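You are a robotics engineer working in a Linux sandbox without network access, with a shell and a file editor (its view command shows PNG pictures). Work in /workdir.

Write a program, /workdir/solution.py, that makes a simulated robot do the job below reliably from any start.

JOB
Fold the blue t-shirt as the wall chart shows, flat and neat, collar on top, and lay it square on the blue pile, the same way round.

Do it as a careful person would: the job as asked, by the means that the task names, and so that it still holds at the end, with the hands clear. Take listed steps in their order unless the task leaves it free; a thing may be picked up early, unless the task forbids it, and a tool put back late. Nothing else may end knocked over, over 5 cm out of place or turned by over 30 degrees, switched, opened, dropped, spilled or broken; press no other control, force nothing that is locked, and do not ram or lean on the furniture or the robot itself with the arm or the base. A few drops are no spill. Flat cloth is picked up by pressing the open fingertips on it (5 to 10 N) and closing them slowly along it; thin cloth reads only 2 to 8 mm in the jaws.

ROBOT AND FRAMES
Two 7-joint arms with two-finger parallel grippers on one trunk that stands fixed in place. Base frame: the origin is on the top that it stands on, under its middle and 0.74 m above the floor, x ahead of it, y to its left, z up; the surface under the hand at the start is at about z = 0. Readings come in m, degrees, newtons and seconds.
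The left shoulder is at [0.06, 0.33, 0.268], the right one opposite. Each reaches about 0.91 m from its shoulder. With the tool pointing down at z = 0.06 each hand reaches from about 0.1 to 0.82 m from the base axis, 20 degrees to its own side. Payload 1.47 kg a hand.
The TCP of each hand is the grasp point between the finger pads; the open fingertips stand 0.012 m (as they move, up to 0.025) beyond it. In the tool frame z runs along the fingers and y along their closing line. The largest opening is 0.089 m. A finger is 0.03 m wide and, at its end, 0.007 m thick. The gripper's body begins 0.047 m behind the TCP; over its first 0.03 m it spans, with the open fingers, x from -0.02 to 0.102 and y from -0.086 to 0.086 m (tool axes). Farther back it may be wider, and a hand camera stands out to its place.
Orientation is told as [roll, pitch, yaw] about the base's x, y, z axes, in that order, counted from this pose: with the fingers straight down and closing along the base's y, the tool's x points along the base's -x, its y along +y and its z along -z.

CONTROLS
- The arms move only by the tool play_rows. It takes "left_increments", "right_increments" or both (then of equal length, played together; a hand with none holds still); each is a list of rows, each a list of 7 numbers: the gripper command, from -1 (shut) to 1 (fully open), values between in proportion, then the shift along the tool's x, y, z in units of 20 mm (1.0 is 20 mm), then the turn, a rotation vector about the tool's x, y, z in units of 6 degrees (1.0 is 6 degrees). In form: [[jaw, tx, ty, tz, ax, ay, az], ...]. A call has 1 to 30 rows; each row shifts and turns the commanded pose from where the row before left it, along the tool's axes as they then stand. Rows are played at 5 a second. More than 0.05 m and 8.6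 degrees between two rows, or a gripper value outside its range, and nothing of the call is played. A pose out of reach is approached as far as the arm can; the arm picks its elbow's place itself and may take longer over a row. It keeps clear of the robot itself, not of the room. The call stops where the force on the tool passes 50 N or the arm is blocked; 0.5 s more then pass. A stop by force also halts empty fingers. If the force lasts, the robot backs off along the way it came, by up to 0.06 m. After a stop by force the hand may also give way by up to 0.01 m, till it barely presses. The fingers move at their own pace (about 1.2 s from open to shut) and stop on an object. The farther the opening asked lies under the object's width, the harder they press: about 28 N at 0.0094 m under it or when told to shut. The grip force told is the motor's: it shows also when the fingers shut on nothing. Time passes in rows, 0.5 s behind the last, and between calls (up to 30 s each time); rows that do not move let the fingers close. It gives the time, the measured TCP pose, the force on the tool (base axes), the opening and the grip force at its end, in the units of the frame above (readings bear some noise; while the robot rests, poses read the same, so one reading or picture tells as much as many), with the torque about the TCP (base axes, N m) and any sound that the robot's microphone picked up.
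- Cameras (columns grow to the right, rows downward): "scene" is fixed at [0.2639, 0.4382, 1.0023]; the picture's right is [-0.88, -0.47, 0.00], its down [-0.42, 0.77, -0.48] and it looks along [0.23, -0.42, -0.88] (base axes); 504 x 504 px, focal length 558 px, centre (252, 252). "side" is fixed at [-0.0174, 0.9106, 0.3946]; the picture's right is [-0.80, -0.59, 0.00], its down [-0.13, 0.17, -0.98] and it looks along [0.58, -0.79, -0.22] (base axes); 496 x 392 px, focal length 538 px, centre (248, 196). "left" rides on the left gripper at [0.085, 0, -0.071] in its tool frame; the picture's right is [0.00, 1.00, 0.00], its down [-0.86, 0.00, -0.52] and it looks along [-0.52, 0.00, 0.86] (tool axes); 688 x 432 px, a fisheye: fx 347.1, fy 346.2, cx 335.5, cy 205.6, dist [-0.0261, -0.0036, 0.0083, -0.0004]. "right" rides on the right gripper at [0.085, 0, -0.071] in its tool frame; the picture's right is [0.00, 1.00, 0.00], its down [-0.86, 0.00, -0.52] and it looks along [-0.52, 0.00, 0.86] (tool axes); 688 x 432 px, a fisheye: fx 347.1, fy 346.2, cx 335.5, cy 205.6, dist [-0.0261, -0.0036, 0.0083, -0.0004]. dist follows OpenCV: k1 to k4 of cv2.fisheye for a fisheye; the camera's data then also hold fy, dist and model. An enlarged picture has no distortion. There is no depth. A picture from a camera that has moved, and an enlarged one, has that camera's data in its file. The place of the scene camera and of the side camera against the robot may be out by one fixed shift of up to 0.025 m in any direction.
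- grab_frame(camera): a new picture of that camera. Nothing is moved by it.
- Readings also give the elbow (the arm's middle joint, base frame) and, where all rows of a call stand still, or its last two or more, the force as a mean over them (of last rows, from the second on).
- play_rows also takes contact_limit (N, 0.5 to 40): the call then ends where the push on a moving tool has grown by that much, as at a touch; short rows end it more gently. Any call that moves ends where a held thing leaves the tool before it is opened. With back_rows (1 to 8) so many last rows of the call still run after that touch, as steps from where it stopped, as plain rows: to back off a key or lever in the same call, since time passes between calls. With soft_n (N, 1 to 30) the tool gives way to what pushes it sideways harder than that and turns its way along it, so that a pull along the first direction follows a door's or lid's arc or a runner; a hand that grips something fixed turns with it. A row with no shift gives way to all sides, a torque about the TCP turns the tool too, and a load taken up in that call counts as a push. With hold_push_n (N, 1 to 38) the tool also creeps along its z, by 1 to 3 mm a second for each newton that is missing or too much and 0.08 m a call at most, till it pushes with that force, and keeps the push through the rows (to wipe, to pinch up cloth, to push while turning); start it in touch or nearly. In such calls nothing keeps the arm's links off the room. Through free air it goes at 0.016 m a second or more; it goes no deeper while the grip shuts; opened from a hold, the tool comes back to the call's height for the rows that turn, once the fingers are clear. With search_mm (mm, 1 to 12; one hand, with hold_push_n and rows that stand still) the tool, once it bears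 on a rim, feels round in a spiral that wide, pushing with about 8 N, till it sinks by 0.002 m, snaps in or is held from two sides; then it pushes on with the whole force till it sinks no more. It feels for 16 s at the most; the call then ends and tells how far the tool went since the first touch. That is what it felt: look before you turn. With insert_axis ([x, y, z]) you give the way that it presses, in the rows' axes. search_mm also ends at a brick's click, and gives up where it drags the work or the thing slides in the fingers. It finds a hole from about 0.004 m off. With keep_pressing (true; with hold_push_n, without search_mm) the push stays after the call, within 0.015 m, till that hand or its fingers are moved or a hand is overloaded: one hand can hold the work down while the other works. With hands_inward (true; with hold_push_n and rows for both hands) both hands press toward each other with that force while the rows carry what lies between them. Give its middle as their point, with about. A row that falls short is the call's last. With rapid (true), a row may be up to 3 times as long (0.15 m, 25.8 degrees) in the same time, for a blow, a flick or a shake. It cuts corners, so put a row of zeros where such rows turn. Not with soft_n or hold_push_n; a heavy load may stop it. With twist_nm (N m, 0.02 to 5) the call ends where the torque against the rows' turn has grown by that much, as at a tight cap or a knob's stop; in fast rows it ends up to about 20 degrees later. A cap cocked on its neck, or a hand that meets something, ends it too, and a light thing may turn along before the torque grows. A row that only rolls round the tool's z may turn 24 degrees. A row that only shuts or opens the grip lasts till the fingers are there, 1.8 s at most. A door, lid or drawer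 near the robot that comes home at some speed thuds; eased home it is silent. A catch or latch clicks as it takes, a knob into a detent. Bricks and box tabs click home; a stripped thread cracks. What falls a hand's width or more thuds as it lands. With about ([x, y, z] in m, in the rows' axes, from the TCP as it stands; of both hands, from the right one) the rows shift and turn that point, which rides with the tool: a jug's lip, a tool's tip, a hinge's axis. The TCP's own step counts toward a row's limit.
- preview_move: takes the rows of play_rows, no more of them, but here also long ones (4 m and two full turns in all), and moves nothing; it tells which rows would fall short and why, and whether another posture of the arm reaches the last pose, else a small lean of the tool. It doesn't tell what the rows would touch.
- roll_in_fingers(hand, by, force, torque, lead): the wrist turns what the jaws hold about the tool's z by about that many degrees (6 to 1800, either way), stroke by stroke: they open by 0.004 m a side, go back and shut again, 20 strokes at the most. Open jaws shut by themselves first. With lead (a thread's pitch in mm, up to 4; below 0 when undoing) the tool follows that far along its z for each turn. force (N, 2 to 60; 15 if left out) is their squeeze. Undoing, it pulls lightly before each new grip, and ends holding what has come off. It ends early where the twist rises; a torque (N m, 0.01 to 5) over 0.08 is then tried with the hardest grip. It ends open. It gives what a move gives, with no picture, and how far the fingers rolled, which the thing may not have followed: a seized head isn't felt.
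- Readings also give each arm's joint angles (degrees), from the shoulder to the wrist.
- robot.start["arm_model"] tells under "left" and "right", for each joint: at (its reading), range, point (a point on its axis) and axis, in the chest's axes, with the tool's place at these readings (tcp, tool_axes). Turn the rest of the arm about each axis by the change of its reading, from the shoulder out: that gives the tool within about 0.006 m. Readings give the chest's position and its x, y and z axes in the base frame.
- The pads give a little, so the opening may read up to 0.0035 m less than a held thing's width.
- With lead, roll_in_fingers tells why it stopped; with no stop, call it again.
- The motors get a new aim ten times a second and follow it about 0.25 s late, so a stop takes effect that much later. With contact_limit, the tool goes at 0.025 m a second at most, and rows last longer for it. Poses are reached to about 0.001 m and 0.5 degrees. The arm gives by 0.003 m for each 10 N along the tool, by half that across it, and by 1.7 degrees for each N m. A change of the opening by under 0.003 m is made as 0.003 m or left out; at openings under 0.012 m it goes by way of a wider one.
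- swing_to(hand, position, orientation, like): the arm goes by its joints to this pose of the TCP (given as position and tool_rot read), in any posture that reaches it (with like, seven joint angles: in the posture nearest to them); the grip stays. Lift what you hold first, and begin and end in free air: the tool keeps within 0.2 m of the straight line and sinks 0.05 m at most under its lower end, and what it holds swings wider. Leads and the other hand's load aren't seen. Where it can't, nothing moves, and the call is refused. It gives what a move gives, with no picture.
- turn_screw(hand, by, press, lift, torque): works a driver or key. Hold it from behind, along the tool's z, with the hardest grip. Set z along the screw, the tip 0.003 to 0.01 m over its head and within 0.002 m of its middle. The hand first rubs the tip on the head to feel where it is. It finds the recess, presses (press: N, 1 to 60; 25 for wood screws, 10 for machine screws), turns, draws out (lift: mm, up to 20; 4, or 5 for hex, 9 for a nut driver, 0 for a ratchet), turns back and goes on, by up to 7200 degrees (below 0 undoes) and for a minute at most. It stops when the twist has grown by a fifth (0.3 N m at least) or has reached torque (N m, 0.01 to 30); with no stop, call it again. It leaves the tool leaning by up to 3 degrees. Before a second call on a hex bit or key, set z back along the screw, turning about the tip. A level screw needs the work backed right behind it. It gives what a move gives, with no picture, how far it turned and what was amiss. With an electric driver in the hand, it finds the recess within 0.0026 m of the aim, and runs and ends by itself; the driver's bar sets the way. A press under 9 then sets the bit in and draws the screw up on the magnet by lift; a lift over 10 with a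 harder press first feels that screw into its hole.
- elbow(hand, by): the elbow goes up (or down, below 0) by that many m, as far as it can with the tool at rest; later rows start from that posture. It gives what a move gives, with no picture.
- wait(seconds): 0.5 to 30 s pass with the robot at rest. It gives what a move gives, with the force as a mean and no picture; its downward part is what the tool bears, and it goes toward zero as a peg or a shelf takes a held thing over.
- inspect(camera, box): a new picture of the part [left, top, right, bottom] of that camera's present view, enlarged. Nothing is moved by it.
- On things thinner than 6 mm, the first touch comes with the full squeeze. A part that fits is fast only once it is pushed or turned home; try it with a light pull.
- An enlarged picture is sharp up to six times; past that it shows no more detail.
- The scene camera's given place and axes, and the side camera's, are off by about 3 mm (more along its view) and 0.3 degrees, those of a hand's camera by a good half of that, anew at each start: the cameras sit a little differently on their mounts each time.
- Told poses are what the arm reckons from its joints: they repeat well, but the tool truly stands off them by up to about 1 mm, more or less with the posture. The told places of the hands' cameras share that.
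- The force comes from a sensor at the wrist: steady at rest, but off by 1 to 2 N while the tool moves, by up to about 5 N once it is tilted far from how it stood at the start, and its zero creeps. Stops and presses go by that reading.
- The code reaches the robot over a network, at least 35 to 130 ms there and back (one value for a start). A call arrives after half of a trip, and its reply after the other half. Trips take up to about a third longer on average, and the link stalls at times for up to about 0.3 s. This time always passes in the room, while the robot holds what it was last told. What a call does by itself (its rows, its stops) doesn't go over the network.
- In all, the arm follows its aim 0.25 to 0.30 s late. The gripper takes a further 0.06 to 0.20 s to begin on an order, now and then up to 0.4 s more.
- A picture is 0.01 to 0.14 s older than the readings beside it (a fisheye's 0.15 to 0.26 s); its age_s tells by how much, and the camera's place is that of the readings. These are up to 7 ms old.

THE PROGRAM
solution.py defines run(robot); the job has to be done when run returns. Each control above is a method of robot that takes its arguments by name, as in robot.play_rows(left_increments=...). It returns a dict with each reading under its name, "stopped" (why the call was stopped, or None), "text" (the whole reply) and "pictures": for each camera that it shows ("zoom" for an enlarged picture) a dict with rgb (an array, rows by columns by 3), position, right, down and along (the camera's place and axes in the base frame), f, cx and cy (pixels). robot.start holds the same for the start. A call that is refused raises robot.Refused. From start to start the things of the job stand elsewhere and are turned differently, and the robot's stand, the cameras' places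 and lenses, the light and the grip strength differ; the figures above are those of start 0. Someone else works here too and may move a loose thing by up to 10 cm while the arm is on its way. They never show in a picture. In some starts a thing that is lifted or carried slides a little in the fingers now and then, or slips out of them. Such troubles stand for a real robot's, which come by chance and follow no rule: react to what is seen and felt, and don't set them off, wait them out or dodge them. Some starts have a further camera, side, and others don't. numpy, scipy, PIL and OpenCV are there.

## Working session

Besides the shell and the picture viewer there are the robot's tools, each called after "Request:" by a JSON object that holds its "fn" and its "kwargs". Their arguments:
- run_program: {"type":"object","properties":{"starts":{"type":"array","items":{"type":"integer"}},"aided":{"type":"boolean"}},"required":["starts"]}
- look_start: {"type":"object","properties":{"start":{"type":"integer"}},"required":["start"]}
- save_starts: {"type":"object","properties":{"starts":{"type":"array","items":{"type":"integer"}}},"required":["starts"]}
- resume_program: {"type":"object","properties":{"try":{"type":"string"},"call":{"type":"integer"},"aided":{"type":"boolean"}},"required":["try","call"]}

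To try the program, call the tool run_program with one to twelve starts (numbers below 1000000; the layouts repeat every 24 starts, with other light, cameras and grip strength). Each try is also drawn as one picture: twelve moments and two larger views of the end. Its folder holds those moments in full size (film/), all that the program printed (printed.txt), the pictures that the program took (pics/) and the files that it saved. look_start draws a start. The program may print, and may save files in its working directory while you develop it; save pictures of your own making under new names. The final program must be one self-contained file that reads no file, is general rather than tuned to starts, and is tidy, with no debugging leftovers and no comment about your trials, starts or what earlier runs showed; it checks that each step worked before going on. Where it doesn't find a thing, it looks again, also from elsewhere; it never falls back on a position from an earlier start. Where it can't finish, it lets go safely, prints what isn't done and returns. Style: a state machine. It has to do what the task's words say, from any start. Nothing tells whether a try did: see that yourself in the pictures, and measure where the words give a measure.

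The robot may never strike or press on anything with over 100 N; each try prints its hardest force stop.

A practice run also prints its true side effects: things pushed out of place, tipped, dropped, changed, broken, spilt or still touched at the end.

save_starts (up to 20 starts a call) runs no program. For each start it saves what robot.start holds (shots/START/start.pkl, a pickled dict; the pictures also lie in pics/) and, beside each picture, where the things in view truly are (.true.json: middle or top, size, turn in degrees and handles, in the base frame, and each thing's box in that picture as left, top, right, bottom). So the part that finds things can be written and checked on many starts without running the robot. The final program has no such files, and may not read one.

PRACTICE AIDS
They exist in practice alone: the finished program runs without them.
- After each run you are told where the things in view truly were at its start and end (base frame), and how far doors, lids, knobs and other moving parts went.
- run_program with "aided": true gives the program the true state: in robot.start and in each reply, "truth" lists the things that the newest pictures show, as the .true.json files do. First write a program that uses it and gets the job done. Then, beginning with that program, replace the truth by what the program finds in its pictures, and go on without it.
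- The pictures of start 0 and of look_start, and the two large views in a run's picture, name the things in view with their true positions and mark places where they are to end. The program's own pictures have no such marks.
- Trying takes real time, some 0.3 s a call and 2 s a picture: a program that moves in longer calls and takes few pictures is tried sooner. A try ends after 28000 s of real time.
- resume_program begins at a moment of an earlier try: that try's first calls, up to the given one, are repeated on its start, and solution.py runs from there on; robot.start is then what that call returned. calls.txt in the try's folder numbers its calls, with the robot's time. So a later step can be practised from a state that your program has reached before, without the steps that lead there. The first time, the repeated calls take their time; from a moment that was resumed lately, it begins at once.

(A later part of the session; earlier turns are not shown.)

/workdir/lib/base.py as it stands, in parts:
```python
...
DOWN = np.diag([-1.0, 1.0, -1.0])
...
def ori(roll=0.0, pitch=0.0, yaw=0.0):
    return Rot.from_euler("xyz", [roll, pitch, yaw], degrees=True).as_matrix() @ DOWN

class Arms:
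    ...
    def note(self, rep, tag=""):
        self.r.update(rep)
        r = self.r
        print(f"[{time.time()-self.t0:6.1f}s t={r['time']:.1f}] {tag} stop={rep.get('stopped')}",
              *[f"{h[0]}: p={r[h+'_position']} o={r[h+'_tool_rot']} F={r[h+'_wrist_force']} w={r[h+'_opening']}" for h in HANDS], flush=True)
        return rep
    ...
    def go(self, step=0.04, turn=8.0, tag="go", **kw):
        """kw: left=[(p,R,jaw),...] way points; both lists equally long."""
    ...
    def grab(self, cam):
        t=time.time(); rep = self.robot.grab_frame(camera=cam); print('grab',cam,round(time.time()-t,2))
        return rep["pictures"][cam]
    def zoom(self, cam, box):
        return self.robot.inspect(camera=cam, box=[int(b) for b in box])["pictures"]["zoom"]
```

View /workdir/runs/003_start0/film.png

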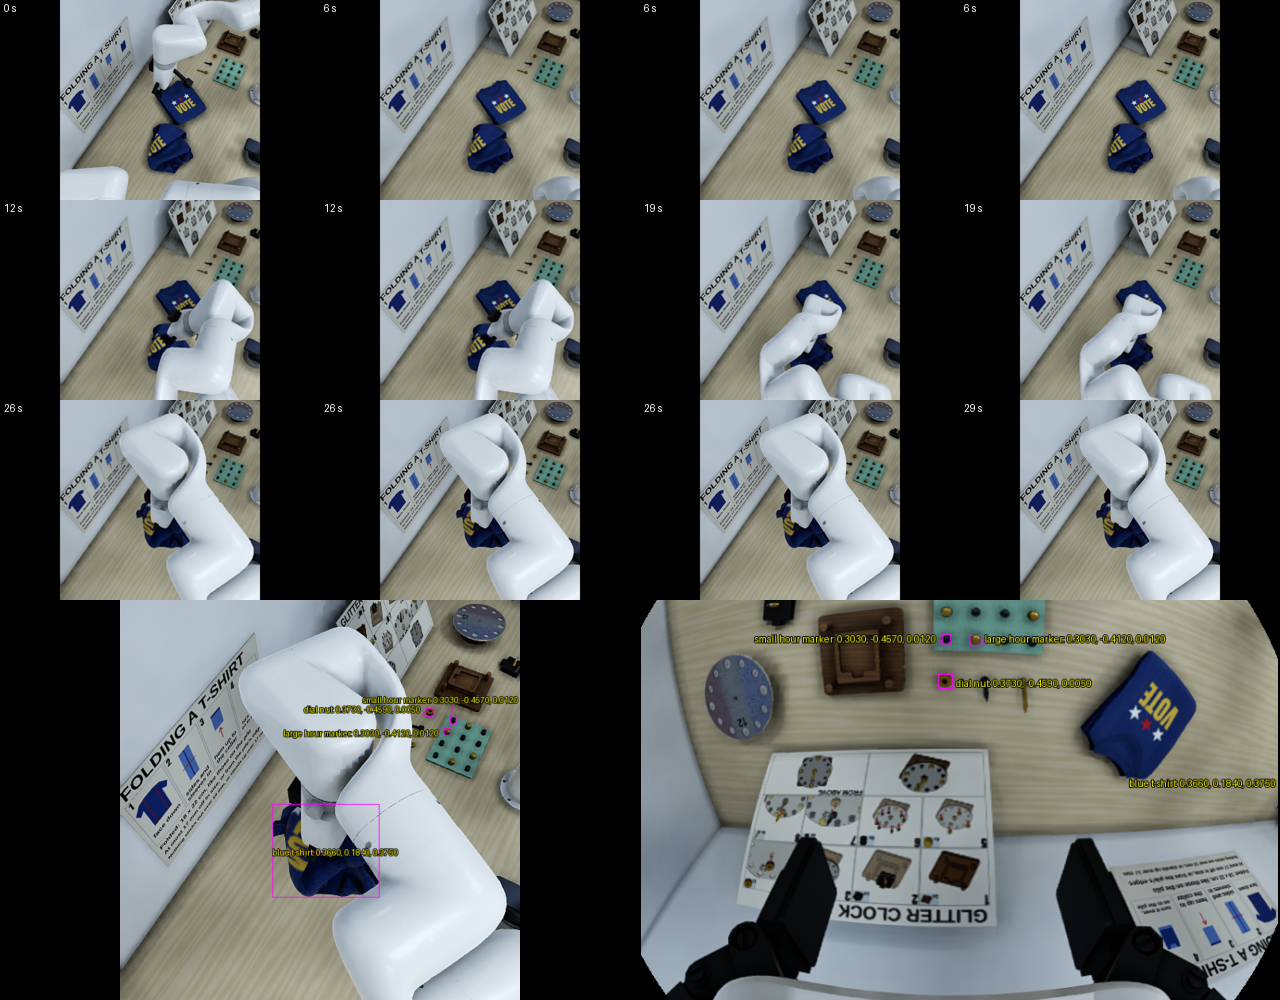

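```bash
cd /workdir; cat > lib/mont.py <<'EOF'
import sys, cv2, numpy as np
def mont(files, out, cols=3, h=500):
    ims=[]
    for f in files:
        im=cv2.imread(f) if isinstance(f,str) else f
        s=h/im.shape[0]; im=cv2.resize(im,None,fx=s,fy=s,interpolation=cv2.INTER_AREA if s<1 else cv2.INTER_CUBIC)
        if isinstance(f,str): cv2.putText(im,f.split('/')[-1][:-4],(4,16),0,0.55,(0,0,255),2)
        ims.append(im)
    rows=[np.hstack([i[:h] if i.shape[0]>=h else np.pad(i,((0,h-i.shape[0]),(0,0),(0,0))) for i in ims[a:a+cols]]) for a in range(0,len(ims),cols)]
    W=max(r.shape[1] for r in rows)
    cv2.imwrite(out,np.vstack([np.pad(r,((0,0),(0,W-r.shape[1]),(0,0))) for r in rows]))
if __name__=='__main__':
    mont(sys.argv[4:],sys.argv[1],int(sys.argv[2]),int(sys.argv[3]))
EOF
P=runs/003_start0/pics; python3 -c "
import cv2,glob
for f in sorted(glob.glob('$P/*.png')): print(f,cv2.imread(f).shape)"; cat $P/013_zoom.json; echo; cat $P/012_left.json; python3 lib/mont.py v/a.png 2 640 $P/013_zoom.png $P/017_zoom.png $P/009_zoom.png $P/010_zoom.png;  python3 lib/mont.py v/b.png 2 432 $P/002_left.png $P/003_right.png $P/016_left.png $P/025_side.png
```

```text
runs/003_start0/pics/000_left.png (432, 688, 3)
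runs/003_start0/pics/000_right.png (432, 688, 3)
runs/003_start0/pics/000_scene.png (504, 504, 3)
runs/003_start0/pics/000_side.png (392, 496, 3)
runs/003_start0/pics/002_left.png (432, 688, 3)
runs/003_start0/pics/003_right.png (432, 688, 3)
runs/003_start0/pics/006_scene.png (504, 504, 3)
runs/003_start0/pics/007_side.png (392, 496, 3)
runs/003_start0/pics/008_zoom.png (504, 504, 3)
runs/003_start0/pics/009_zoom.png (504, 504, 3)
runs/003_start0/pics/010_zoom.png (504, 504, 3)
runs/003_start0/pics/012_left.png (432, 688, 3)
runs/003_start0/pics/013_zoom.png (688, 688, 3)
runs/003_start0/pics/016_left.png (432, 688, 3)
runs/003_start0/pics/017_zoom.png (688, 688, 3)
runs/003_start0/pics/024_scene.png (504, 504, 3)
runs/003_start0/pics/025_side.png (392, 496, 3)
{"position": [0.4094, 0.1019, 0.186], "right": [0.0018, 1.0, -0.0009], "down": [-0.2802, 0.0014, 0.9599], "along": [0.9599, -0.0014, 0.2802], "f": 334.4, "cx": 312.1, "cy": 327.2, "age_s": 0.203}
{"position": [0.4095, 0.1017, 0.1859], "right": [0.0011, 1.0, -0.0009], "down": [-0.2808, 0.0011, 0.9597], "along": [0.9597, -0.0008, 0.2808], "f": 347.1, "cx": 335.5, "cy": 205.6, "fy": 346.2, "dist": [-0.0261, -0.0036, 0.0083, -0.0004], "model": "fisheye", "age_s": 0.213}
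```

View /workdir/v/a.png

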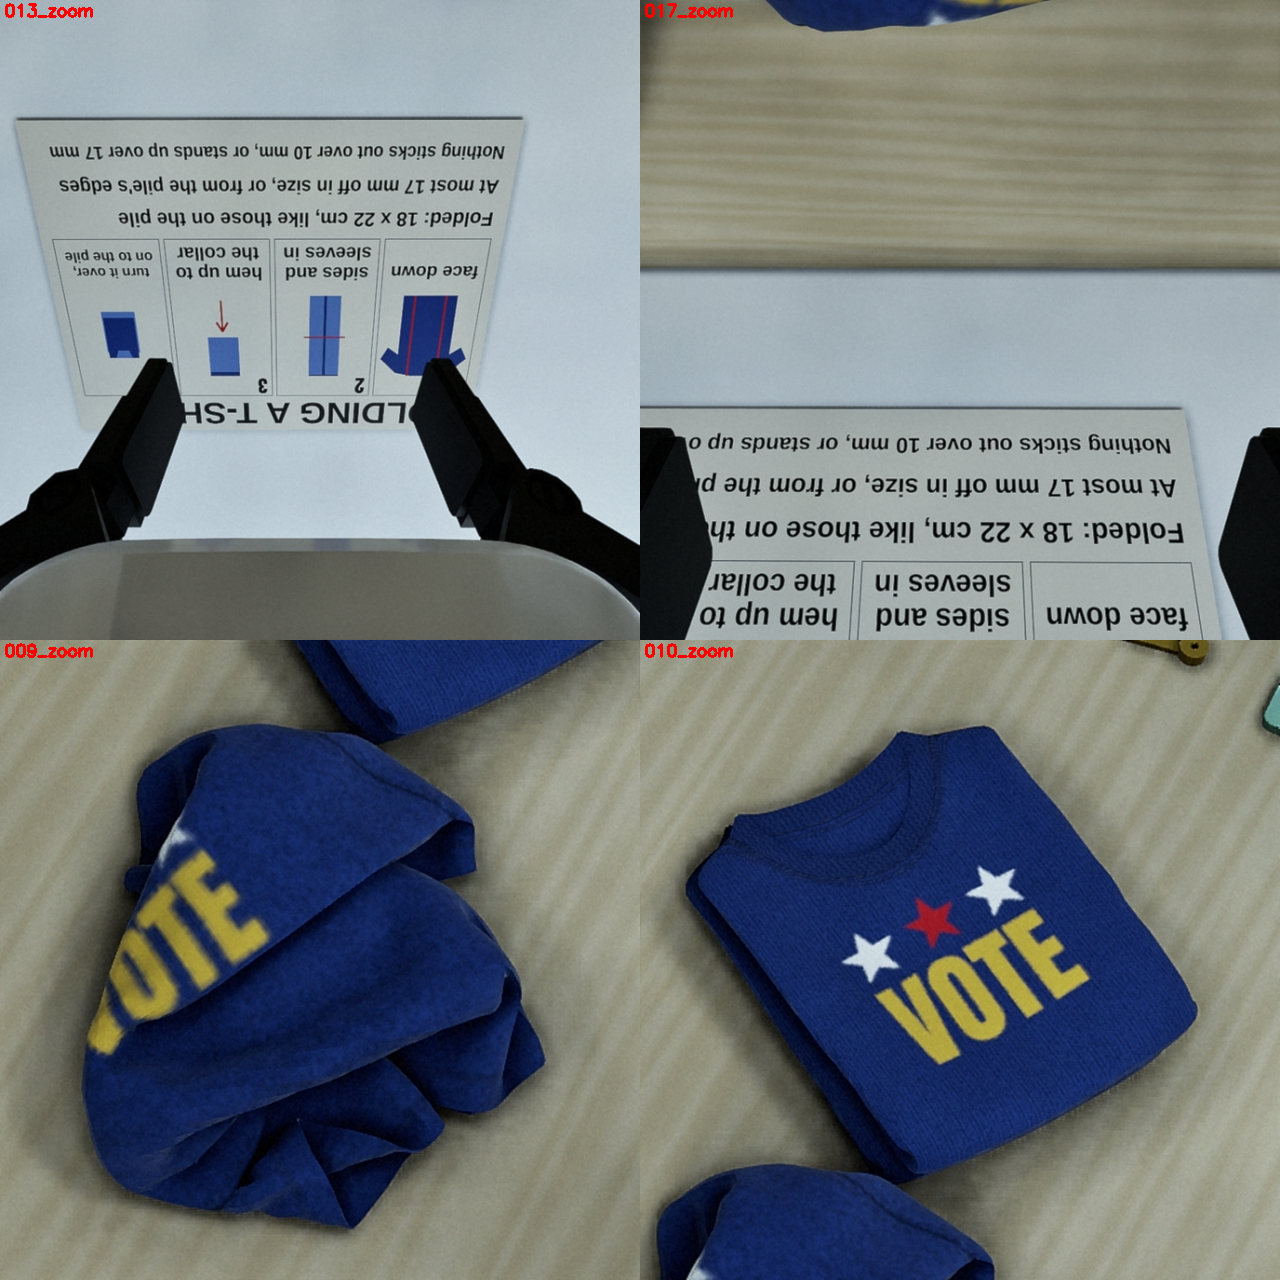

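View /workdir/v/b.png

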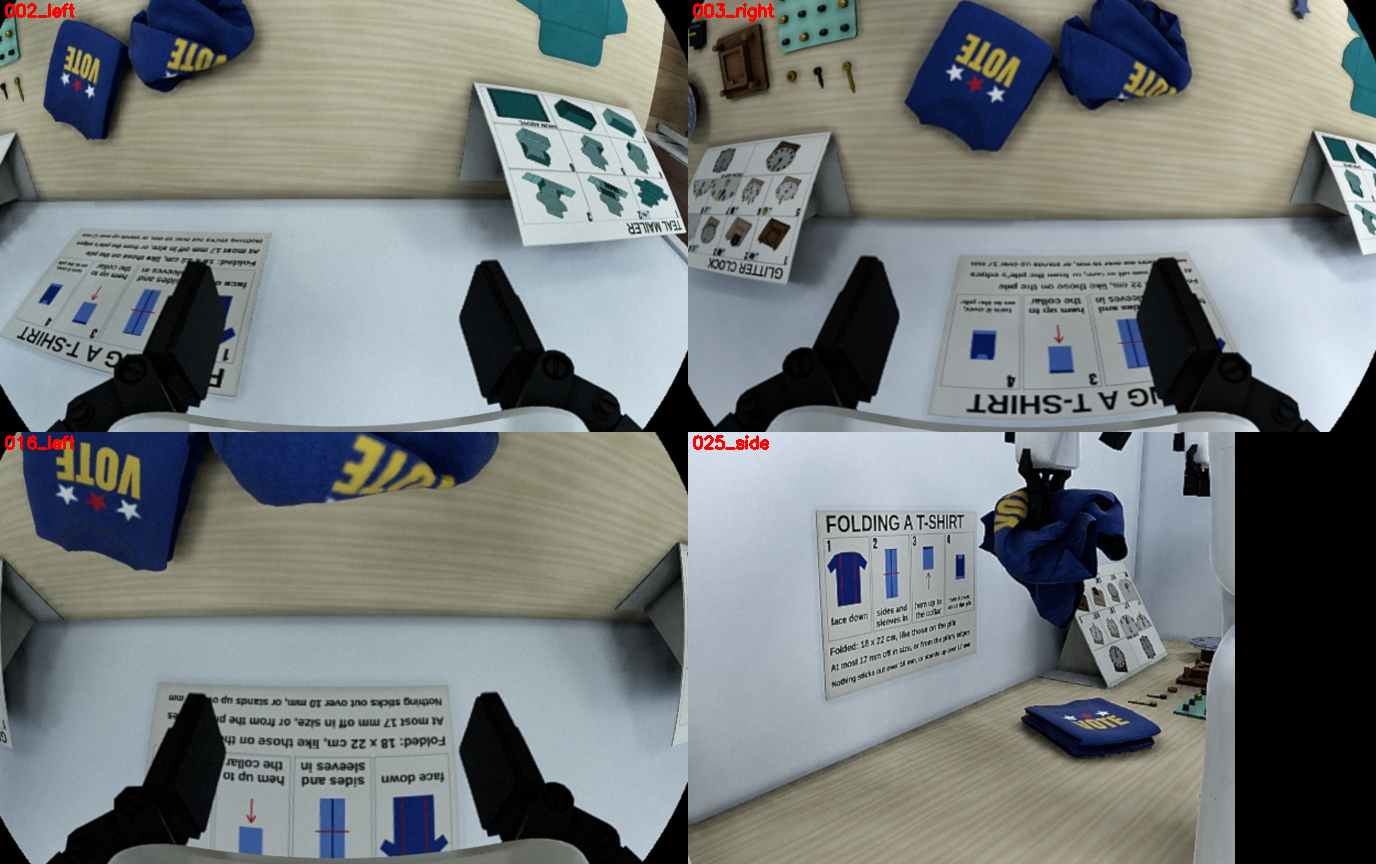

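```bash
cd /workdir; cat > lib/cam.py <<'EOF'
def cam_axes(c): return np.array([c["right"], c["down"], c["along"]], float)
def project(c, P):
    q = (np.asarray(P, float) - np.asarray(c["position"], float)) @ cam_axes(c).T
    if c.get("model") == "fisheye":
        r = np.hypot(q[..., 0], q[..., 1]); th = np.arctan2(r, q[..., 2]); k = c["dist"]
        s = th * (1 + k[0] * th**2 + k[1] * th**4 + k[2] * th**6 + k[3] * th**8) / np.maximum(r, 1e-9)
        s = np.where(th < 1.05, s, 1e6)
    else:
        s = np.where(q[..., 2] > 1e-3, 1 / np.maximum(q[..., 2], 1e-3), 1e6)
    return np.stack([c["cx"] + c["f"] * q[..., 0] * s, c["cy"] + c.get("fy", c["f"]) * q[..., 1] * s], -1)
def rays(c, uv):
    uv = np.asarray(uv, float)
    x = (uv[..., 0] - c["cx"]) / c["f"]; y = (uv[..., 1] - c["cy"]) / c.get("fy", c["f"])
    if c.get("model") == "fisheye":
        rd = np.hypot(x, y); th = rd.copy(); k = c["dist"]
        for _ in range(6): th = rd / (1 + k[0] * th**2 + k[1] * th**4 + k[2] * th**6 + k[3] * th**8)
        s = np.sin(th) / np.maximum(rd, 1e-9)
        d = np.stack([x * s, y * s, np.cos(th)], -1)
    else:
        d = np.stack([x, y, np.ones_like(x)], -1); d /= np.linalg.norm(d, axis=-1, keepdims=True)
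    return d @ cam_axes(c)
def on_plane(c, uv, z=0.0):
    d = rays(c, uv); o = np.asarray(c["position"], float)
    return o + d * ((z - o[2]) / d[..., 2])[..., None]
def ortho(c, x0=0.0, x1=0.9, y0=-0.5, y1=0.8, res=0.002, z=0.0):
    """top view: up = +x, left = +y"""
    X, Y = np.meshgrid(np.arange(x1, x0, -res), np.arange(y1, y0, -res), indexing="ij")
    uv = project(c, np.stack([X, Y, np.full_like(X, z)], -1)).astype(np.float32)
    return cv2.remap(np.ascontiguousarray(c["rgb"]), uv[..., 0], uv[..., 1], cv2.INTER_LINEAR)
EOF
cat > lib/dev.py <<'EOF'
import json,pickle,sys,glob,os
exec(open('/workdir/lib/base.py').read()); exec(open('/workdir/lib/cam.py').read())
from lib.mont import mont
def load(f):
    f=f.replace('.png','').replace('.json','')
    c=json.load(open(f+'.json')); c['rgb']=cv2.imread(f+'.png')[...,::-1].copy(); return c
def start(s): return pickle.load(open(f'/workdir/shots/{s}/start.pkl','rb'))
def truth(s): return json.load(open(f'/workdir/shots/{s}/pics/000_scene.true.json'))['things']
def grid(im,x1,y1,res,step=0.1,col=(255,255,255)):
    im=im.copy(); H,W=im.shape[:2]
    for x in np.arange(-1,1.01,step):
        r=int(round((x1-x)/res))
        if 0<=r<H: im[r,::6]=col; cv2.putText(im,f'{x:.2f}',(0,r),0,0.35,(255,0,0),1)
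        c=int(round((y1-x)/res))
        if 0<=c<W: im[::6,c]=col; cv2.putText(im,f'{x:.2f}',(c,10),0,0.35,(255,0,0),1)
    return im
EOF
cat > t.py <<'EOF'
from lib.dev import *
ims=[]
for s in range(24):
    d=start(s)['pictures']; res=0.0035
    o=ortho(d['scene'],res=res)
    for h in ('left','right'):
        p=ortho(d[h],res=res); 
        m=(o.sum(2)==0)|((o.min(2)>150)&(p.sum(2)>150))
        o[m]=p[m]
    o=grid(o,0.9,0.8,res); cv2.putText(o,str(s),(30,40),0,1,(255,0,0),2)
    ims.append(o[...,::-1].copy())
mont(ims,'v/a.png',4,258)
EOF
python3 t.py
```

```text
(no output)
```

View /workdir/v/a.png

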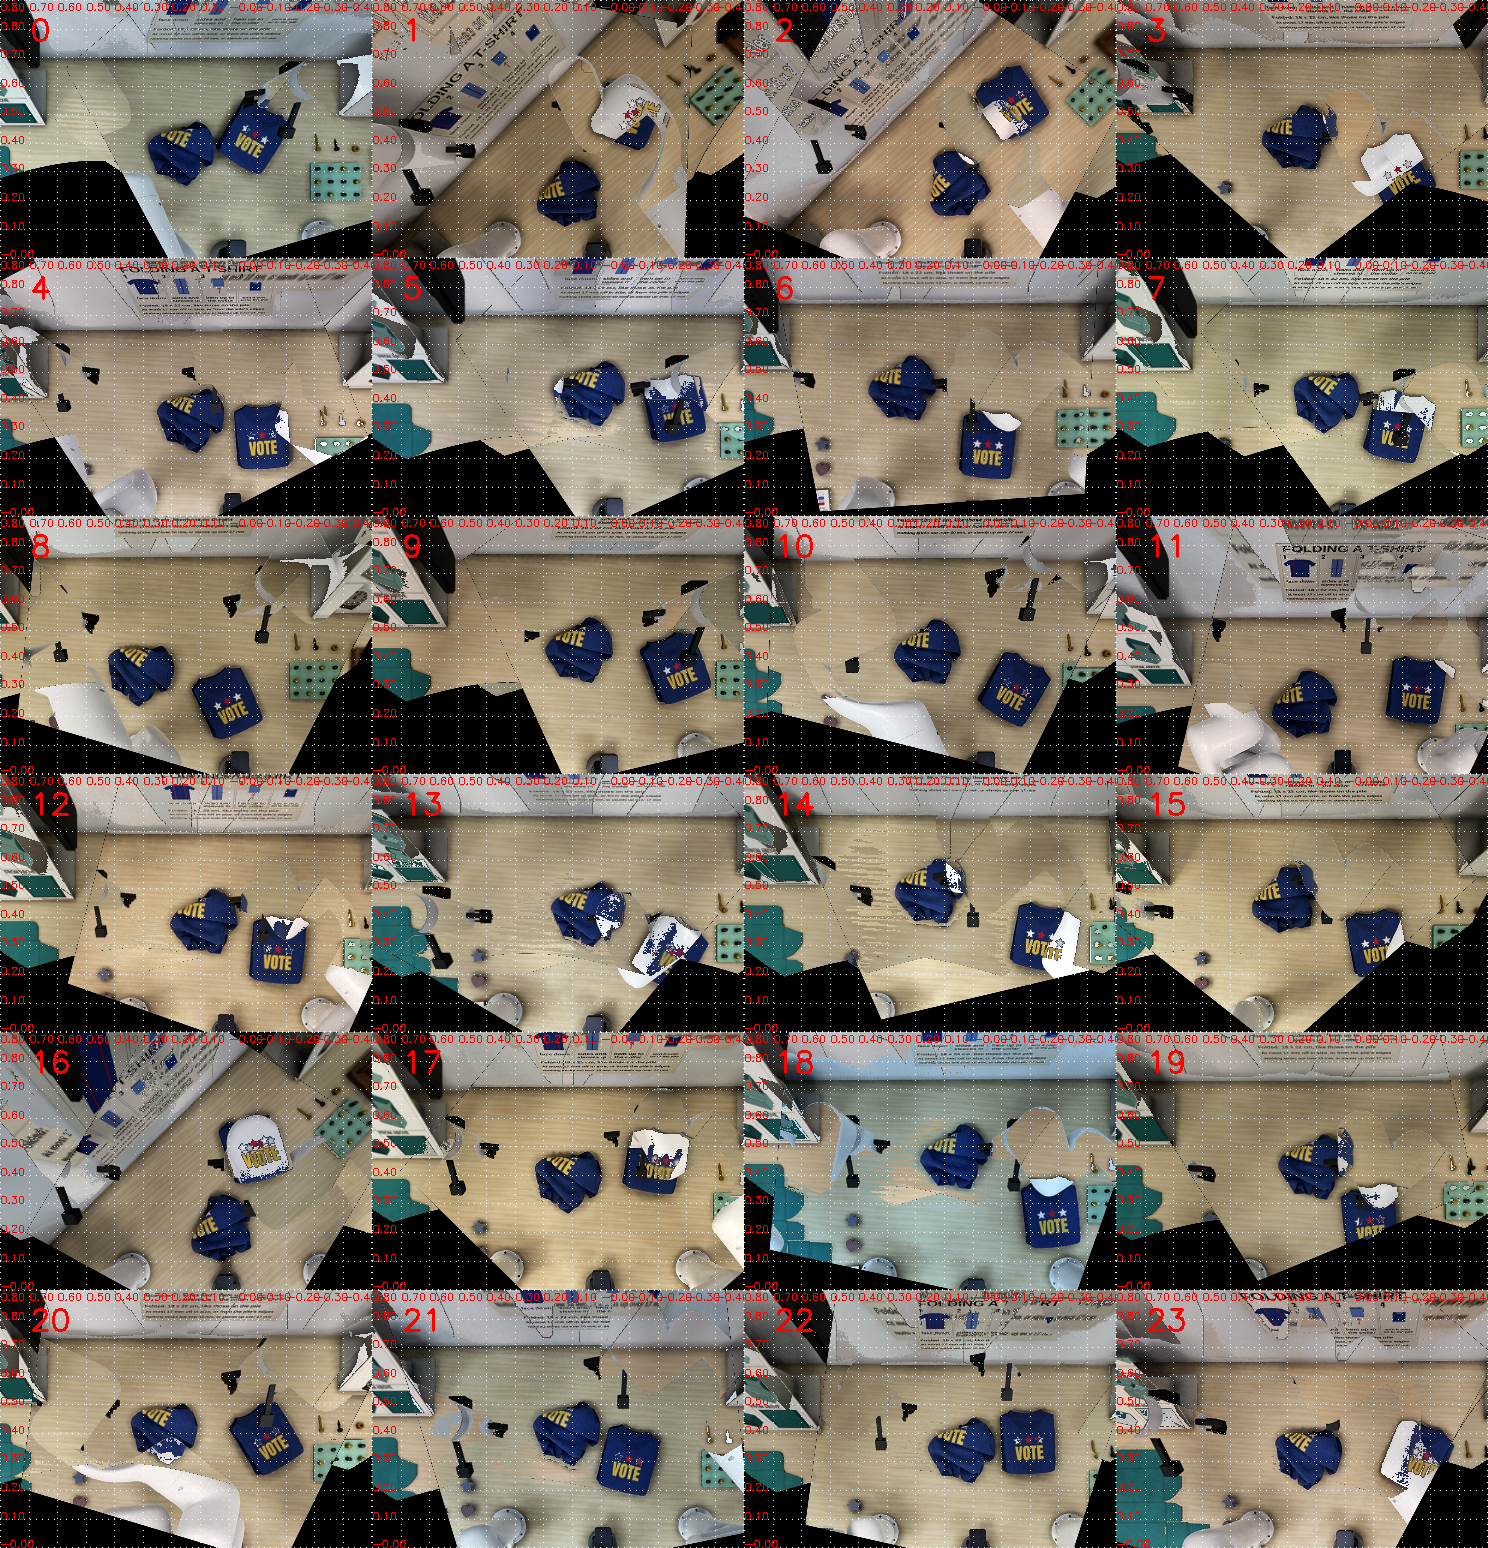

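```bash
cd /workdir; cat >> lib/base.py <<'EOF'
def spin(A, **turns):
    """roll the tools: yaw change in degrees"""
    n = int(np.ceil(max(abs(t) for t in turns.values()) / 23.0))
    return A.note(A.robot.play_rows(**{h + "_increments": [[A.jaw[h], 0, 0, 0, 0, 0, -t / n / 6]] * n for h, t in turns.items()}), "spin")
def jaw_for(w): return float(np.clip(w / 0.0444 - 1, -1, 1))
def shirt_truth(A): return [t for t in A.r['truth'] if t['name'] == 'blue t-shirt'][0]
def joints(A): print('   joints', A.r['left_joint angles'], A.r['right_joint angles'])
EOF
cat > e2.py <<'EOF'
def run(robot):
    print('wall clock', time.time()%10000)
    A = Arms(robot)
    T = shirt_truth(A); c=np.array(T['centre'])
    mode = {0.367:0, 0.451:1, 0.415:2, 0.374:3}[T['centre'][0]]
    spin(A, left=-90, right=-270); joints(A)
    A.go(left=((c[0],c[1]+0.11,0.2),ori(-31,0,0)@DOWN@ori(0,0,-90)), right=((0.35,-0.25,0.4),ori(0,0,90))); joints(A)
    p=A.grab('left'); uv=project(p,c); A.zoom('left',[uv[0]-190,uv[1]-190,uv[0]+190,uv[1]+190])
    if mode==0:
        for w in (0.089,0.06,0.04,0.025,0.0):
            A.go(left=((0.35,0.42,0.035),ori(0,0,-90),jaw_for(w)),still=4)
            A.go(left=((0.35,0.42,0.0),None),contact_limit=5)
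            A.note(robot.wait(seconds=0.5),'touch %s'%w)
        A.go(left=((0.35,0.42,0.15),None))
    tip=np.array(T['own_corners'][3]); 
    if mode in(0,1): g=tip
    elif mode==2: g=np.array(T['own_corners'][2]); 
    else: g=np.array(T['neck'])
    if mode>=2:
        d=g-c; d[2]=0; g=g+d/np.linalg.norm(d)*0.025
    d=g-c; yaw=np.degrees(np.arctan2(d[1],d[0]))+90
    yaw=(yaw+210)%180-210
    print(g,yaw)
    A.go(left=[((g[0],g[1],0.12),ori(0,0,yaw),jaw_for(0.04)),((g[0],g[1],0.03),None)]); joints(A)
    A.grab('left')
    A.go(left=(None,None),still=2,hold_push_n=7)
    A.note(robot.play_rows(left_increments=[[j,0,0,0,0,0,0] for j in np.linspace(A.jaw['left'],-1,5)[1:]]+[[-1,0,0,0,0,0,0]]*2,hold_push_n=7),'close'); A.jaw['left']=-1
    A.grab('left')
    A.go(left=[((g[0],g[1],0.2),None),((0.35,0.25,0.57),None)], right=[((0.35,-0.25,0.35),None),((0.35,-0.22,0.35),ori(50,0,0)@DOWN@ori(0,0,90))],step=0.045); joints(A)
    A.grab('right'); A.grab('side'); print(shirt_truth(A))
    print('wall clock', time.time()%10000)
EOF
cat lib/base.py lib/cam.py e2.py > solution.py
```

```text
(no output)
```

Request:
{"fn": "run_program", "kwargs": {"starts": [0,6,9,17], "aided": true}}

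```text
start 0: the program crashed; ended at 6 s after 4 calls; force stops 0; side effects: none; picture: runs/004_start0/film.png
truly, at the start (base frame, m): blue t-shirt middle [0.367, 0.143, 0.022], its own corners (two of the hem, then the upper outer ends) [[0.368, 0.174, 0.001], [0.345, 0.155, 0.002], [0.385, 0.087, 0.001], [0.284, 0.175, 0.006]], the middle of its top edge [0.448, 0.139, 0.012], 25% lying open; folded blue t-shirt middle [0.416, -0.092, 0.031], turned -121.0 degrees; folded blue t-shirt middle [0.424, -0.09, 0.01], turned -124.0 degrees; star paperweight middle [0.205, 0.521, 0.008], turned -82.0 degrees; teal mailer right lid wing middle [0.263, 0.732, 0.002], turned to 0.0 degrees (shut 90.0, open 0.0); heart paperweight middle [0.113, 0.521, 0.008], turned -100.0 degrees; minute hand middle [0.396, -0.326, 0.004], turned -82.0 degrees; mailer leaflet middle [0.557, 0.846, 0.133], turned -90.0 degrees
truly, at the end (base frame, m): blue t-shirt middle [0.367, 0.143, 0.022], its own corners (two of the hem, then the upper outer ends) [[0.368, 0.174, 0.001], [0.345, 0.155, 0.002], [0.385, 0.087, 0.001], [0.284, 0.175, 0.006]], the middle of its top edge [0.448, 0.139, 0.012], 25% lying open; star paperweight middle [0.205, 0.521, 0.008], turned -82.0 degrees; folded blue t-shirt middle [0.416, -0.092, 0.031], turned -121.0 degrees; folded blue t-shirt middle [0.424, -0.09, 0.01], turned -124.0 degrees; small hour marker middle [0.303, -0.322, 0.012], turned -90.0 degrees; large hour marker middle [0.258, -0.322, 0.012], turned -90.0 degrees; minute hand middle [0.396, -0.326, 0.004], turned -82.0 degrees; small hour marker middle [0.303, -0.367, 0.012], turned -90.0 degrees; heart paperweight middle [0.113, 0.521, 0.008], turned -100.0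 degrees; small hour marker middle [0.258, -0.367, 0.012], turned -90.0 degrees; small hour marker middle [0.213, -0.322, 0.012], turned -90.0 degrees; hour hand middle [0.387, -0.392, 0.004], turned -82.0 degrees; large hour marker middle [0.303, -0.412, 0.012], turned -90.0 degrees; large hour marker middle [0.213, -0.367, 0.012], turned -90.0 degrees; marker holder middle [0.258, -0.389, 0.004], turned -90.0 degrees; small hour marker middle [0.258, -0.412, 0.012], turned -90.0 degrees
truly, parts that move: teal mailer right lid wing turns from 90 (shut) to 0 (open) degrees: 0 at the start, 0 to 0 on the way, 0 at the end
wall clock 8116.459357500076
[   3.7s t=3.0] spin stop=None l: p=[0.4451, 0.461, 0.2794] o=[-0.1, 0.0, -90.2] F=[0.1, 0.1, 0.3] w=0.0888 r: p=[0.4632, 0.0065, 0.2764] o=[-0.1, -0.2, 89.5] F=[-0.1, -0.2, -0.1] w=0.0888
   joints [-16.3, -13.6, -2.2, 122.7, -0.6, 71.1, 71.6] [42.3, 9.1, -2.7, 97.9, 0.6, 72.8, 130.0]
[   7.6s t=6.0] go stop=None l: p=[0.3674, 0.2529, 0.2003] o=[0.2, -30.8, -90.0] F=[0.1, 0.0, 0.4] w=0.0888 r: p=[0.3521, -0.2496, 0.4007] o=[0.2, 0.0, 90.4] F=[0.0, -0.1, -0.1] w=0.0888
   joints [-4.7, -27.9, -0.9, 151.4, 34.1, 64.0, 67.2] [37.2, -32.9, -14.2, 117.1, -7.6, 95.1, 114.1]
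grab left 2.24
Traceback (most recent call last):
  File "solution.py", line 110, in run
    p=A.grab('left'); uv=project(p,c); A.zoom('left',[uv[0]-190,uv[1]-190,uv[0]+190,uv[1]+190])
                                       ~~~~~~^^^^^^^^^^^^^^^^^^^^^^^^^^^^^^^^^^^^^^^^^^^^^^^^^^
  File "solution.py", line 66, in zoom
    return self.robot.inspect(camera=cam, box=[int(b) for b in box])["pictures"]["zoom"]
           ~~~~~~~~~~~~~~~~~~^^^^^^^^^^^^^^^^^^^^^^^^^^^^^^^^^^^^^^^
Refused: -66 is not a number from 0 to 432

start 6: the program crashed; ended at 6 s after 4 calls; force stops 0; side effects: none; picture: runs/004_start6/film.png
truly, at the start (base frame, m): blue t-shirt middle [0.451, 0.229, 0.022], its own corners (two of the hem, then the upper outer ends) [[0.442, 0.259, 0.001], [0.426, 0.234, 0.002], [0.485, 0.182, 0.001], [0.362, 0.234, 0.006]], the middle of its top edge [0.529, 0.251, 0.012], 24% lying open; star paperweight middle [0.255, 0.521, 0.008], turned -82.0 degrees; folded blue t-shirt middle [0.248, -0.057, 0.031], turned -95.0 degrees; folded blue t-shirt middle [0.258, -0.06, 0.01], turned -98.0 degrees; heart paperweight middle [0.163, 0.521, 0.008], turned -100.0 degrees; teal mailer right lid wing middle [0.312, 0.732, 0.002], turned to 0.0 degrees (shut 90.0, open 0.0); teal mailer right back ear middle [0.214, 0.723, 0.002], turned to 0.0 degrees (shut 90.0, open 0.0); teal mailer right inner wall middle [0.118, 0.632, 0.002], turned to 0.0 degrees (shut 90.0, open 0.0); teal mailer right wall top middle [0.118, 0.671, 0.002], turned to 0.0 degrees (shut 90.0, open 0.0); mailer leaflet middle [0.606, 0.846, 0.133], turned -90.0 degrees; teal mailer tuck flap middle [0.405, 0.846, 0.002], turned to -0.0 degrees (shut 90.0, open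 0.0)
truly, at the end (base frame, m): blue t-shirt middle [0.451, 0.229, 0.022], its own corners (two of the hem, then the upper outer ends) [[0.442, 0.259, 0.001], [0.426, 0.234, 0.002], [0.485, 0.182, 0.001], [0.362, 0.234, 0.006]], the middle of its top edge [0.529, 0.251, 0.012], 24% lying open; star paperweight middle [0.255, 0.521, 0.008], turned -82.0 degrees; heart paperweight middle [0.163, 0.521, 0.008], turned -100.0 degrees; small hour marker middle [0.353, -0.321, 0.012], turned -90.0 degrees; large hour marker middle [0.308, -0.321, 0.012], turned -90.0 degrees; small hour marker middle [0.263, -0.321, 0.012], turned -90.0 degrees; small hour marker middle [0.353, -0.366, 0.012], turned -90.0 degrees; small hour marker middle [0.308, -0.366, 0.012], turned -90.0 degrees; minute hand middle [0.446, -0.326, 0.004], turned -82.0 degrees; large hour marker middle [0.263, -0.366, 0.012], turned -90.0 degrees; large hour marker middle [0.353, -0.411, 0.012], turned -90.0 degrees; marker holder middle [0.308, -0.389, 0.004], turned -90.0 degrees; small hour marker middle [0.308, -0.411, 0.012], turned -90.0 degrees; folded blue t-shirt middle [0.248, -0.057, 0.031], turned -95.0 degrees; hour hand middle [0.437, -0.392, 0.004], turned -82.0 degrees; small hour marker middle [0.263, -0.411, 0.012], turned -90.0 degrees
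truly, parts that move: teal mailer right lid wing turns from 90 (shut) to 0 (open) degrees: 0 at the start, 0 to 0 on the way, 0 at the end; teal mailer right back ear turns from 90 (shut) to 0 (open) degrees: 0 at the start, 0 to 0 on the way, 0 at the end; teal mailer right inner wall turns from 90 (shut) to 0 (open) degrees: 0 at the start, 0 to 0 on the way, 0 at the end; teal mailer right wall top turns from 90 (shut) to 0 (open) degrees: 0 at the start, 0 to 0 on the way, 0 at the end; teal mailer tuck flap turns from 90 (shut) to 0 (open) degrees: -0 at the start, -0 to -0 on the way, -0 at the end
wall clock 8119.708442687988
[   3.9s t=3.0] spin stop=None l: p=[0.4191, 0.4844, 0.2687] o=[-0.1, 0.0, -90.2] F=[-0.1, 0.1, 0.1] w=0.0888 r: p=[0.3903, 0.0293, 0.3339] o=[-0.1, -0.2, 89.8] F=[0.1, -0.2, -0.1] w=0.0888
   joints [-42.9, -17.3, 17.6, 127.1, 5.4, 69.6, 61.8] [41.4, 1.6, 6.1, 97.7, -0.1, 80.5, 137.7]
[   7.4s t=5.4] go stop=None l: p=[0.4511, 0.3391, 0.2003] o=[0.2, -31.2, -90.2] F=[-0.4, 0.3, 0.0] w=0.0888 r: p=[0.3511, -0.2497, 0.4002] o=[0.2, 0.0, 90.2] F=[-0.1, 0.1, -0.1] w=0.0888
   joints [-35.0, -7.2, 17.1, 131.6, 34.0, 69.7, 55.5] [34.9, -32.8, -12.7, 117.3, -6.8, 95.0, 113.4]
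grab left 2.34
Traceback (most recent call last):
  File "solution.py", line 110, in run
    p=A.grab('left'); uv=project(p,c); A.zoom('left',[uv[0]-190,uv[1]-190,uv[0]+190,uv[1]+190])
                                       ~~~~~~^^^^^^^^^^^^^^^^^^^^^^^^^^^^^^^^^^^^^^^^^^^^^^^^^^
  File "solution.py", line 66, in zoom
    return self.robot.inspect(camera=cam, box=[int(b) for b in box])["pictures"]["zoom"]
           ~~~~~~~~~~~~~~~~~~^^^^^^^^^^^^^^^^^^^^^^^^^^^^^^^^^^^^^^^
Refused: -67 is not a number from 0 to 432

start 9: the program crashed; ended at 4 s after 4 calls; force stops 0; side effects: none; picture: runs/004_start9/film.png
truly, at the start (base frame, m): blue t-shirt middle [0.415, 0.069, 0.022], its own corners (two of the hem, then the upper outer ends) [[0.409, 0.1, 0.001], [0.39, 0.076, 0.002], [0.443, 0.019, 0.001], [0.327, 0.083, 0.006]], the middle of its top edge [0.494, 0.083, 0.012], 25% lying open; star paperweight middle [0.255, 0.421, 0.008], turned -82.0 degrees; heart paperweight middle [0.163, 0.421, 0.008], turned -100.0 degrees; folded blue t-shirt middle [0.352, -0.251, 0.031], turned -68.0 degrees; folded blue t-shirt middle [0.36, -0.243, 0.01], turned -71.0 degrees; teal mailer right lid wing middle [0.313, 0.632, 0.002], turned to 0.0 degrees (shut 90.0, open 0.0)
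truly, at the end (base frame, m): blue t-shirt middle [0.415, 0.069, 0.022], its own corners (two of the hem, then the upper outer ends) [[0.409, 0.1, 0.001], [0.39, 0.076, 0.002], [0.443, 0.019, 0.001], [0.327, 0.083, 0.006]], the middle of its top edge [0.494, 0.083, 0.012], 25% lying open; star paperweight middle [0.255, 0.421, 0.008], turned -82.0 degrees; folded blue t-shirt middle [0.352, -0.251, 0.031], turned -68.0 degrees; heart paperweight middle [0.163, 0.421, 0.008], turned -100.0 degrees; folded blue t-shirt middle [0.36, -0.243, 0.01], turned -71.0 degrees; teal mailer right lid wing middle [0.313, 0.632, 0.002], turned to 0.0 degrees (shut 90.0, open 0.0)
truly, parts that move: teal mailer right lid wing turns from 90 (shut) to 0 (open) degrees: 0 at the start, 0 to 0 on the way, 0 at the end
wall clock 8119.60791349411
[   3.9s t=2.6] spin stop=None l: p=[0.4237, 0.3256, 0.2708] o=[-0.1, -0.2, -69.4] F=[0.4, -0.2, 0.0] w=0.0888 r: p=[0.4587, -0.0578, 0.3429] o=[0.0, 0.0, 134.9] F=[0.2, -0.1, 0.2] w=0.0888
   joints [139.7, -112.7, -25.8, 120.5, -77.4, 155.5, -175.5] [30.8, 0.9, 3.6, 97.0, 0.0, 82.2, 79.4]
[   5.5s t=3.5] go stop=None l: p=[0.4211, 0.3084, 0.265] o=[-0.5, -3.0, -71.5] F=[0.6, 0.3, 0.1] w=0.0888 r: p=[0.4402, -0.0897, 0.3518] o=[0.0, 0.0, 127.3] F=[0.1, -0.2, -0.4] w=0.0888
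   joints [142.1, -115.5, -24.4, 122.3, -77.9, 154.7, -175.4] [29.6, -5.5, 2.5, 102.7, 0.3, 82.8, 84.8]
grab left 1.92
Traceback (most recent call last):
  File "solution.py", line 110, in run
    p=A.grab('left'); uv=project(p,c); A.zoom('left',[uv[0]-190,uv[1]-190,uv[0]+190,uv[1]+190])
                                       ~~~~~~^^^^^^^^^^^^^^^^^^^^^^^^^^^^^^^^^^^^^^^^^^^^^^^^^^
  File "solution.py", line 66, in zoom
    return self.robot.inspect(camera=cam, box=[int(b) for b in box])["pictures"]["zoom"]
           ~~~~~~~~~~~~~~~~~~^^^^^^^^^^^^^^^^^^^^^^^^^^^^^^^^^^^^^^^
Refused: 463 is not a number from 0 to 432

start 17: the program ran to its end; ended at 11 s after 12 calls; force stops 0; side effects: none; picture: runs/004_start17/film.png
truly, at the start (base frame, m): blue t-shirt middle [0.374, 0.101, 0.022], its own corners (two of the hem, then the upper outer ends) [[0.38, 0.132, 0.001], [0.354, 0.117, 0.002], [0.383, 0.044, 0.001], [0.298, 0.146, 0.006]], the middle of its top edge [0.453, 0.085, 0.012], 24% lying open; folded blue t-shirt middle [0.436, -0.186, 0.031], turned -99.0 degrees; folded blue t-shirt middle [0.446, -0.188, 0.01], turned -102.0 degrees; star paperweight middle [0.205, 0.421, 0.008], turned -82.0 degrees; heart paperweight middle [0.113, 0.421, 0.008], turned -100.0 degrees; minute hand middle [0.396, -0.426, 0.004], turned -82.0 degrees
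truly, at the end (base frame, m): blue t-shirt middle [0.374, 0.101, 0.022], its own corners (two of the hem, then the upper outer ends) [[0.38, 0.132, 0.001], [0.354, 0.117, 0.002], [0.383, 0.044, 0.001], [0.298, 0.146, 0.006]], the middle of its top edge [0.453, 0.085, 0.012], 24% lying open; folded blue t-shirt middle [0.436, -0.186, 0.031], turned -99.0 degrees; folded blue t-shirt middle [0.446, -0.188, 0.01], turned -102.0 degrees; star paperweight middle [0.205, 0.421, 0.008], turned -82.0 degrees; minute hand middle [0.396, -0.426, 0.004], turned -82.0 degrees; small hour marker middle [0.303, -0.421, 0.012], turned -90.0 degrees; heart paperweight middle [0.113, 0.421, 0.008], turned -100.0 degrees; large hour marker middle [0.258, -0.421, 0.012], turned -90.0 degrees; small hour marker middle [0.303, -0.466, 0.012], turned -90.0 degrees; small hour marker middle [0.213, -0.421, 0.012], turned -90.0 degrees
wall clock 8116.448087453842
[   4.7s t=2.8] spin stop=None l: p=[0.4197, 0.3291, 0.316] o=[0.1, -0.2, -71.7] F=[-0.2, -0.3, 0.2] w=0.0888 r: p=[0.4558, -0.0809, 0.2682] o=[0.1, 0.0, 135.0] F=[0.3, 0.0, -0.3] w=0.0888
   joints [140.2, -104.5, -24.0, 113.9, -72.2, 155.3, -175.6] [23.5, -1.6, 8.6, 112.1, 0.2, 69.7, 77.0]
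[   6.6s t=3.9] go stop=None l: p=[0.4053, 0.2953, 0.2838] o=[-1.1, -8.7, -76.7] F=[0.1, -0.1, -0.1] w=0.0888 r: p=[0.4196, -0.1372, 0.3113] o=[0.0, 0.1, 120.0] F=[0.0, -0.1, -0.3] w=0.0888
   joints [143.9, -115.7, -20.2, 122.7, -72.5, 152.3, -175.4] [20.8, -13.9, 6.6, 117.7, 1.5, 76.2, 86.8]
grab left 1.77
[0.4775 0.08   0.012 ] -101.44933798850002
[  12.1s t=5.5] go stop=None l: p=[0.4065, 0.2908, 0.2824] o=[-1.3, -8.5, -76.7] F=[-0.4, -0.1, 0.0] w=0.0405 r: p=[0.4202, -0.1367, 0.3115] o=[0.2, 0.2, 120.2] F=[0.0, -0.2, 0.1] w=0.0888
   joints [144.2, -115.7, -20.9, 122.6, -72.8, 152.0, -175.3] [20.9, -13.6, 6.6, 117.4, 1.4, 76.4, 86.8]
grab left 2.24
[  15.6s t=6.7] go stop=None l: p=[0.4057, 0.2899, 0.2803] o=[-1.3, -8.5, -76.7] F=[-0.1, 0.0, -0.2] w=0.0405 r: p=[0.4202, -0.1367, 0.3115] o=[0.2, 0.2, 120.2] F=[0.2, -0.1, 0.1] w=0.0888
[  18.7s t=9.3] close stop=None l: p=[0.4047, 0.2892, 0.279] o=[-1.3, -8.4, -76.7] F=[-0.3, -0.1, 0.1] w=0.0 r: p=[0.4202, -0.1367, 0.3115] o=[0.2, 0.2, 120.2] F=[0.0, -0.2, 0.0] w=0.0888
grab left 1.81
[  21.9s t=10.3] go stop=None l: p=[0.4106, 0.2711, 0.2734] o=[-1.6, -8.0, -76.6] F=[-0.1, -0.1, -0.2] w=0.0 r: p=[0.4079, -0.1558, 0.3178] o=[0.2, 0.1, 120.2] F=[0.0, -0.2, -0.1] w=0.0888
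   joints [144.2, -115.8, -24.3, 123.3, -74.5, 149.5, -175.0] [20.2, -17.5, 5.5, 119.9, 1.5, 77.7, 84.9]
grab right 2.32
grab side 0.6
{'name': 'blue t-shirt', 'centre': [0.374, 0.101, 0.022], 'corners': [[0.31, 0.206, 0.003], [0.317, 0.011, 0.011], [0.468, 0.04, 0.002], [0.417, 0.221, 0.023]], 'top_z': 0.062, 'own_corners': [[0.38, 0.132, 0.001], [0.354, 0.117, 0.002], [0.383, 0.044, 0.001], [0.298, 0.146, 0.006]], 'lies_open': 0.24, 'neck': [0.453, 0.085, 0.012]}
wall clock 8141.267109870911
```

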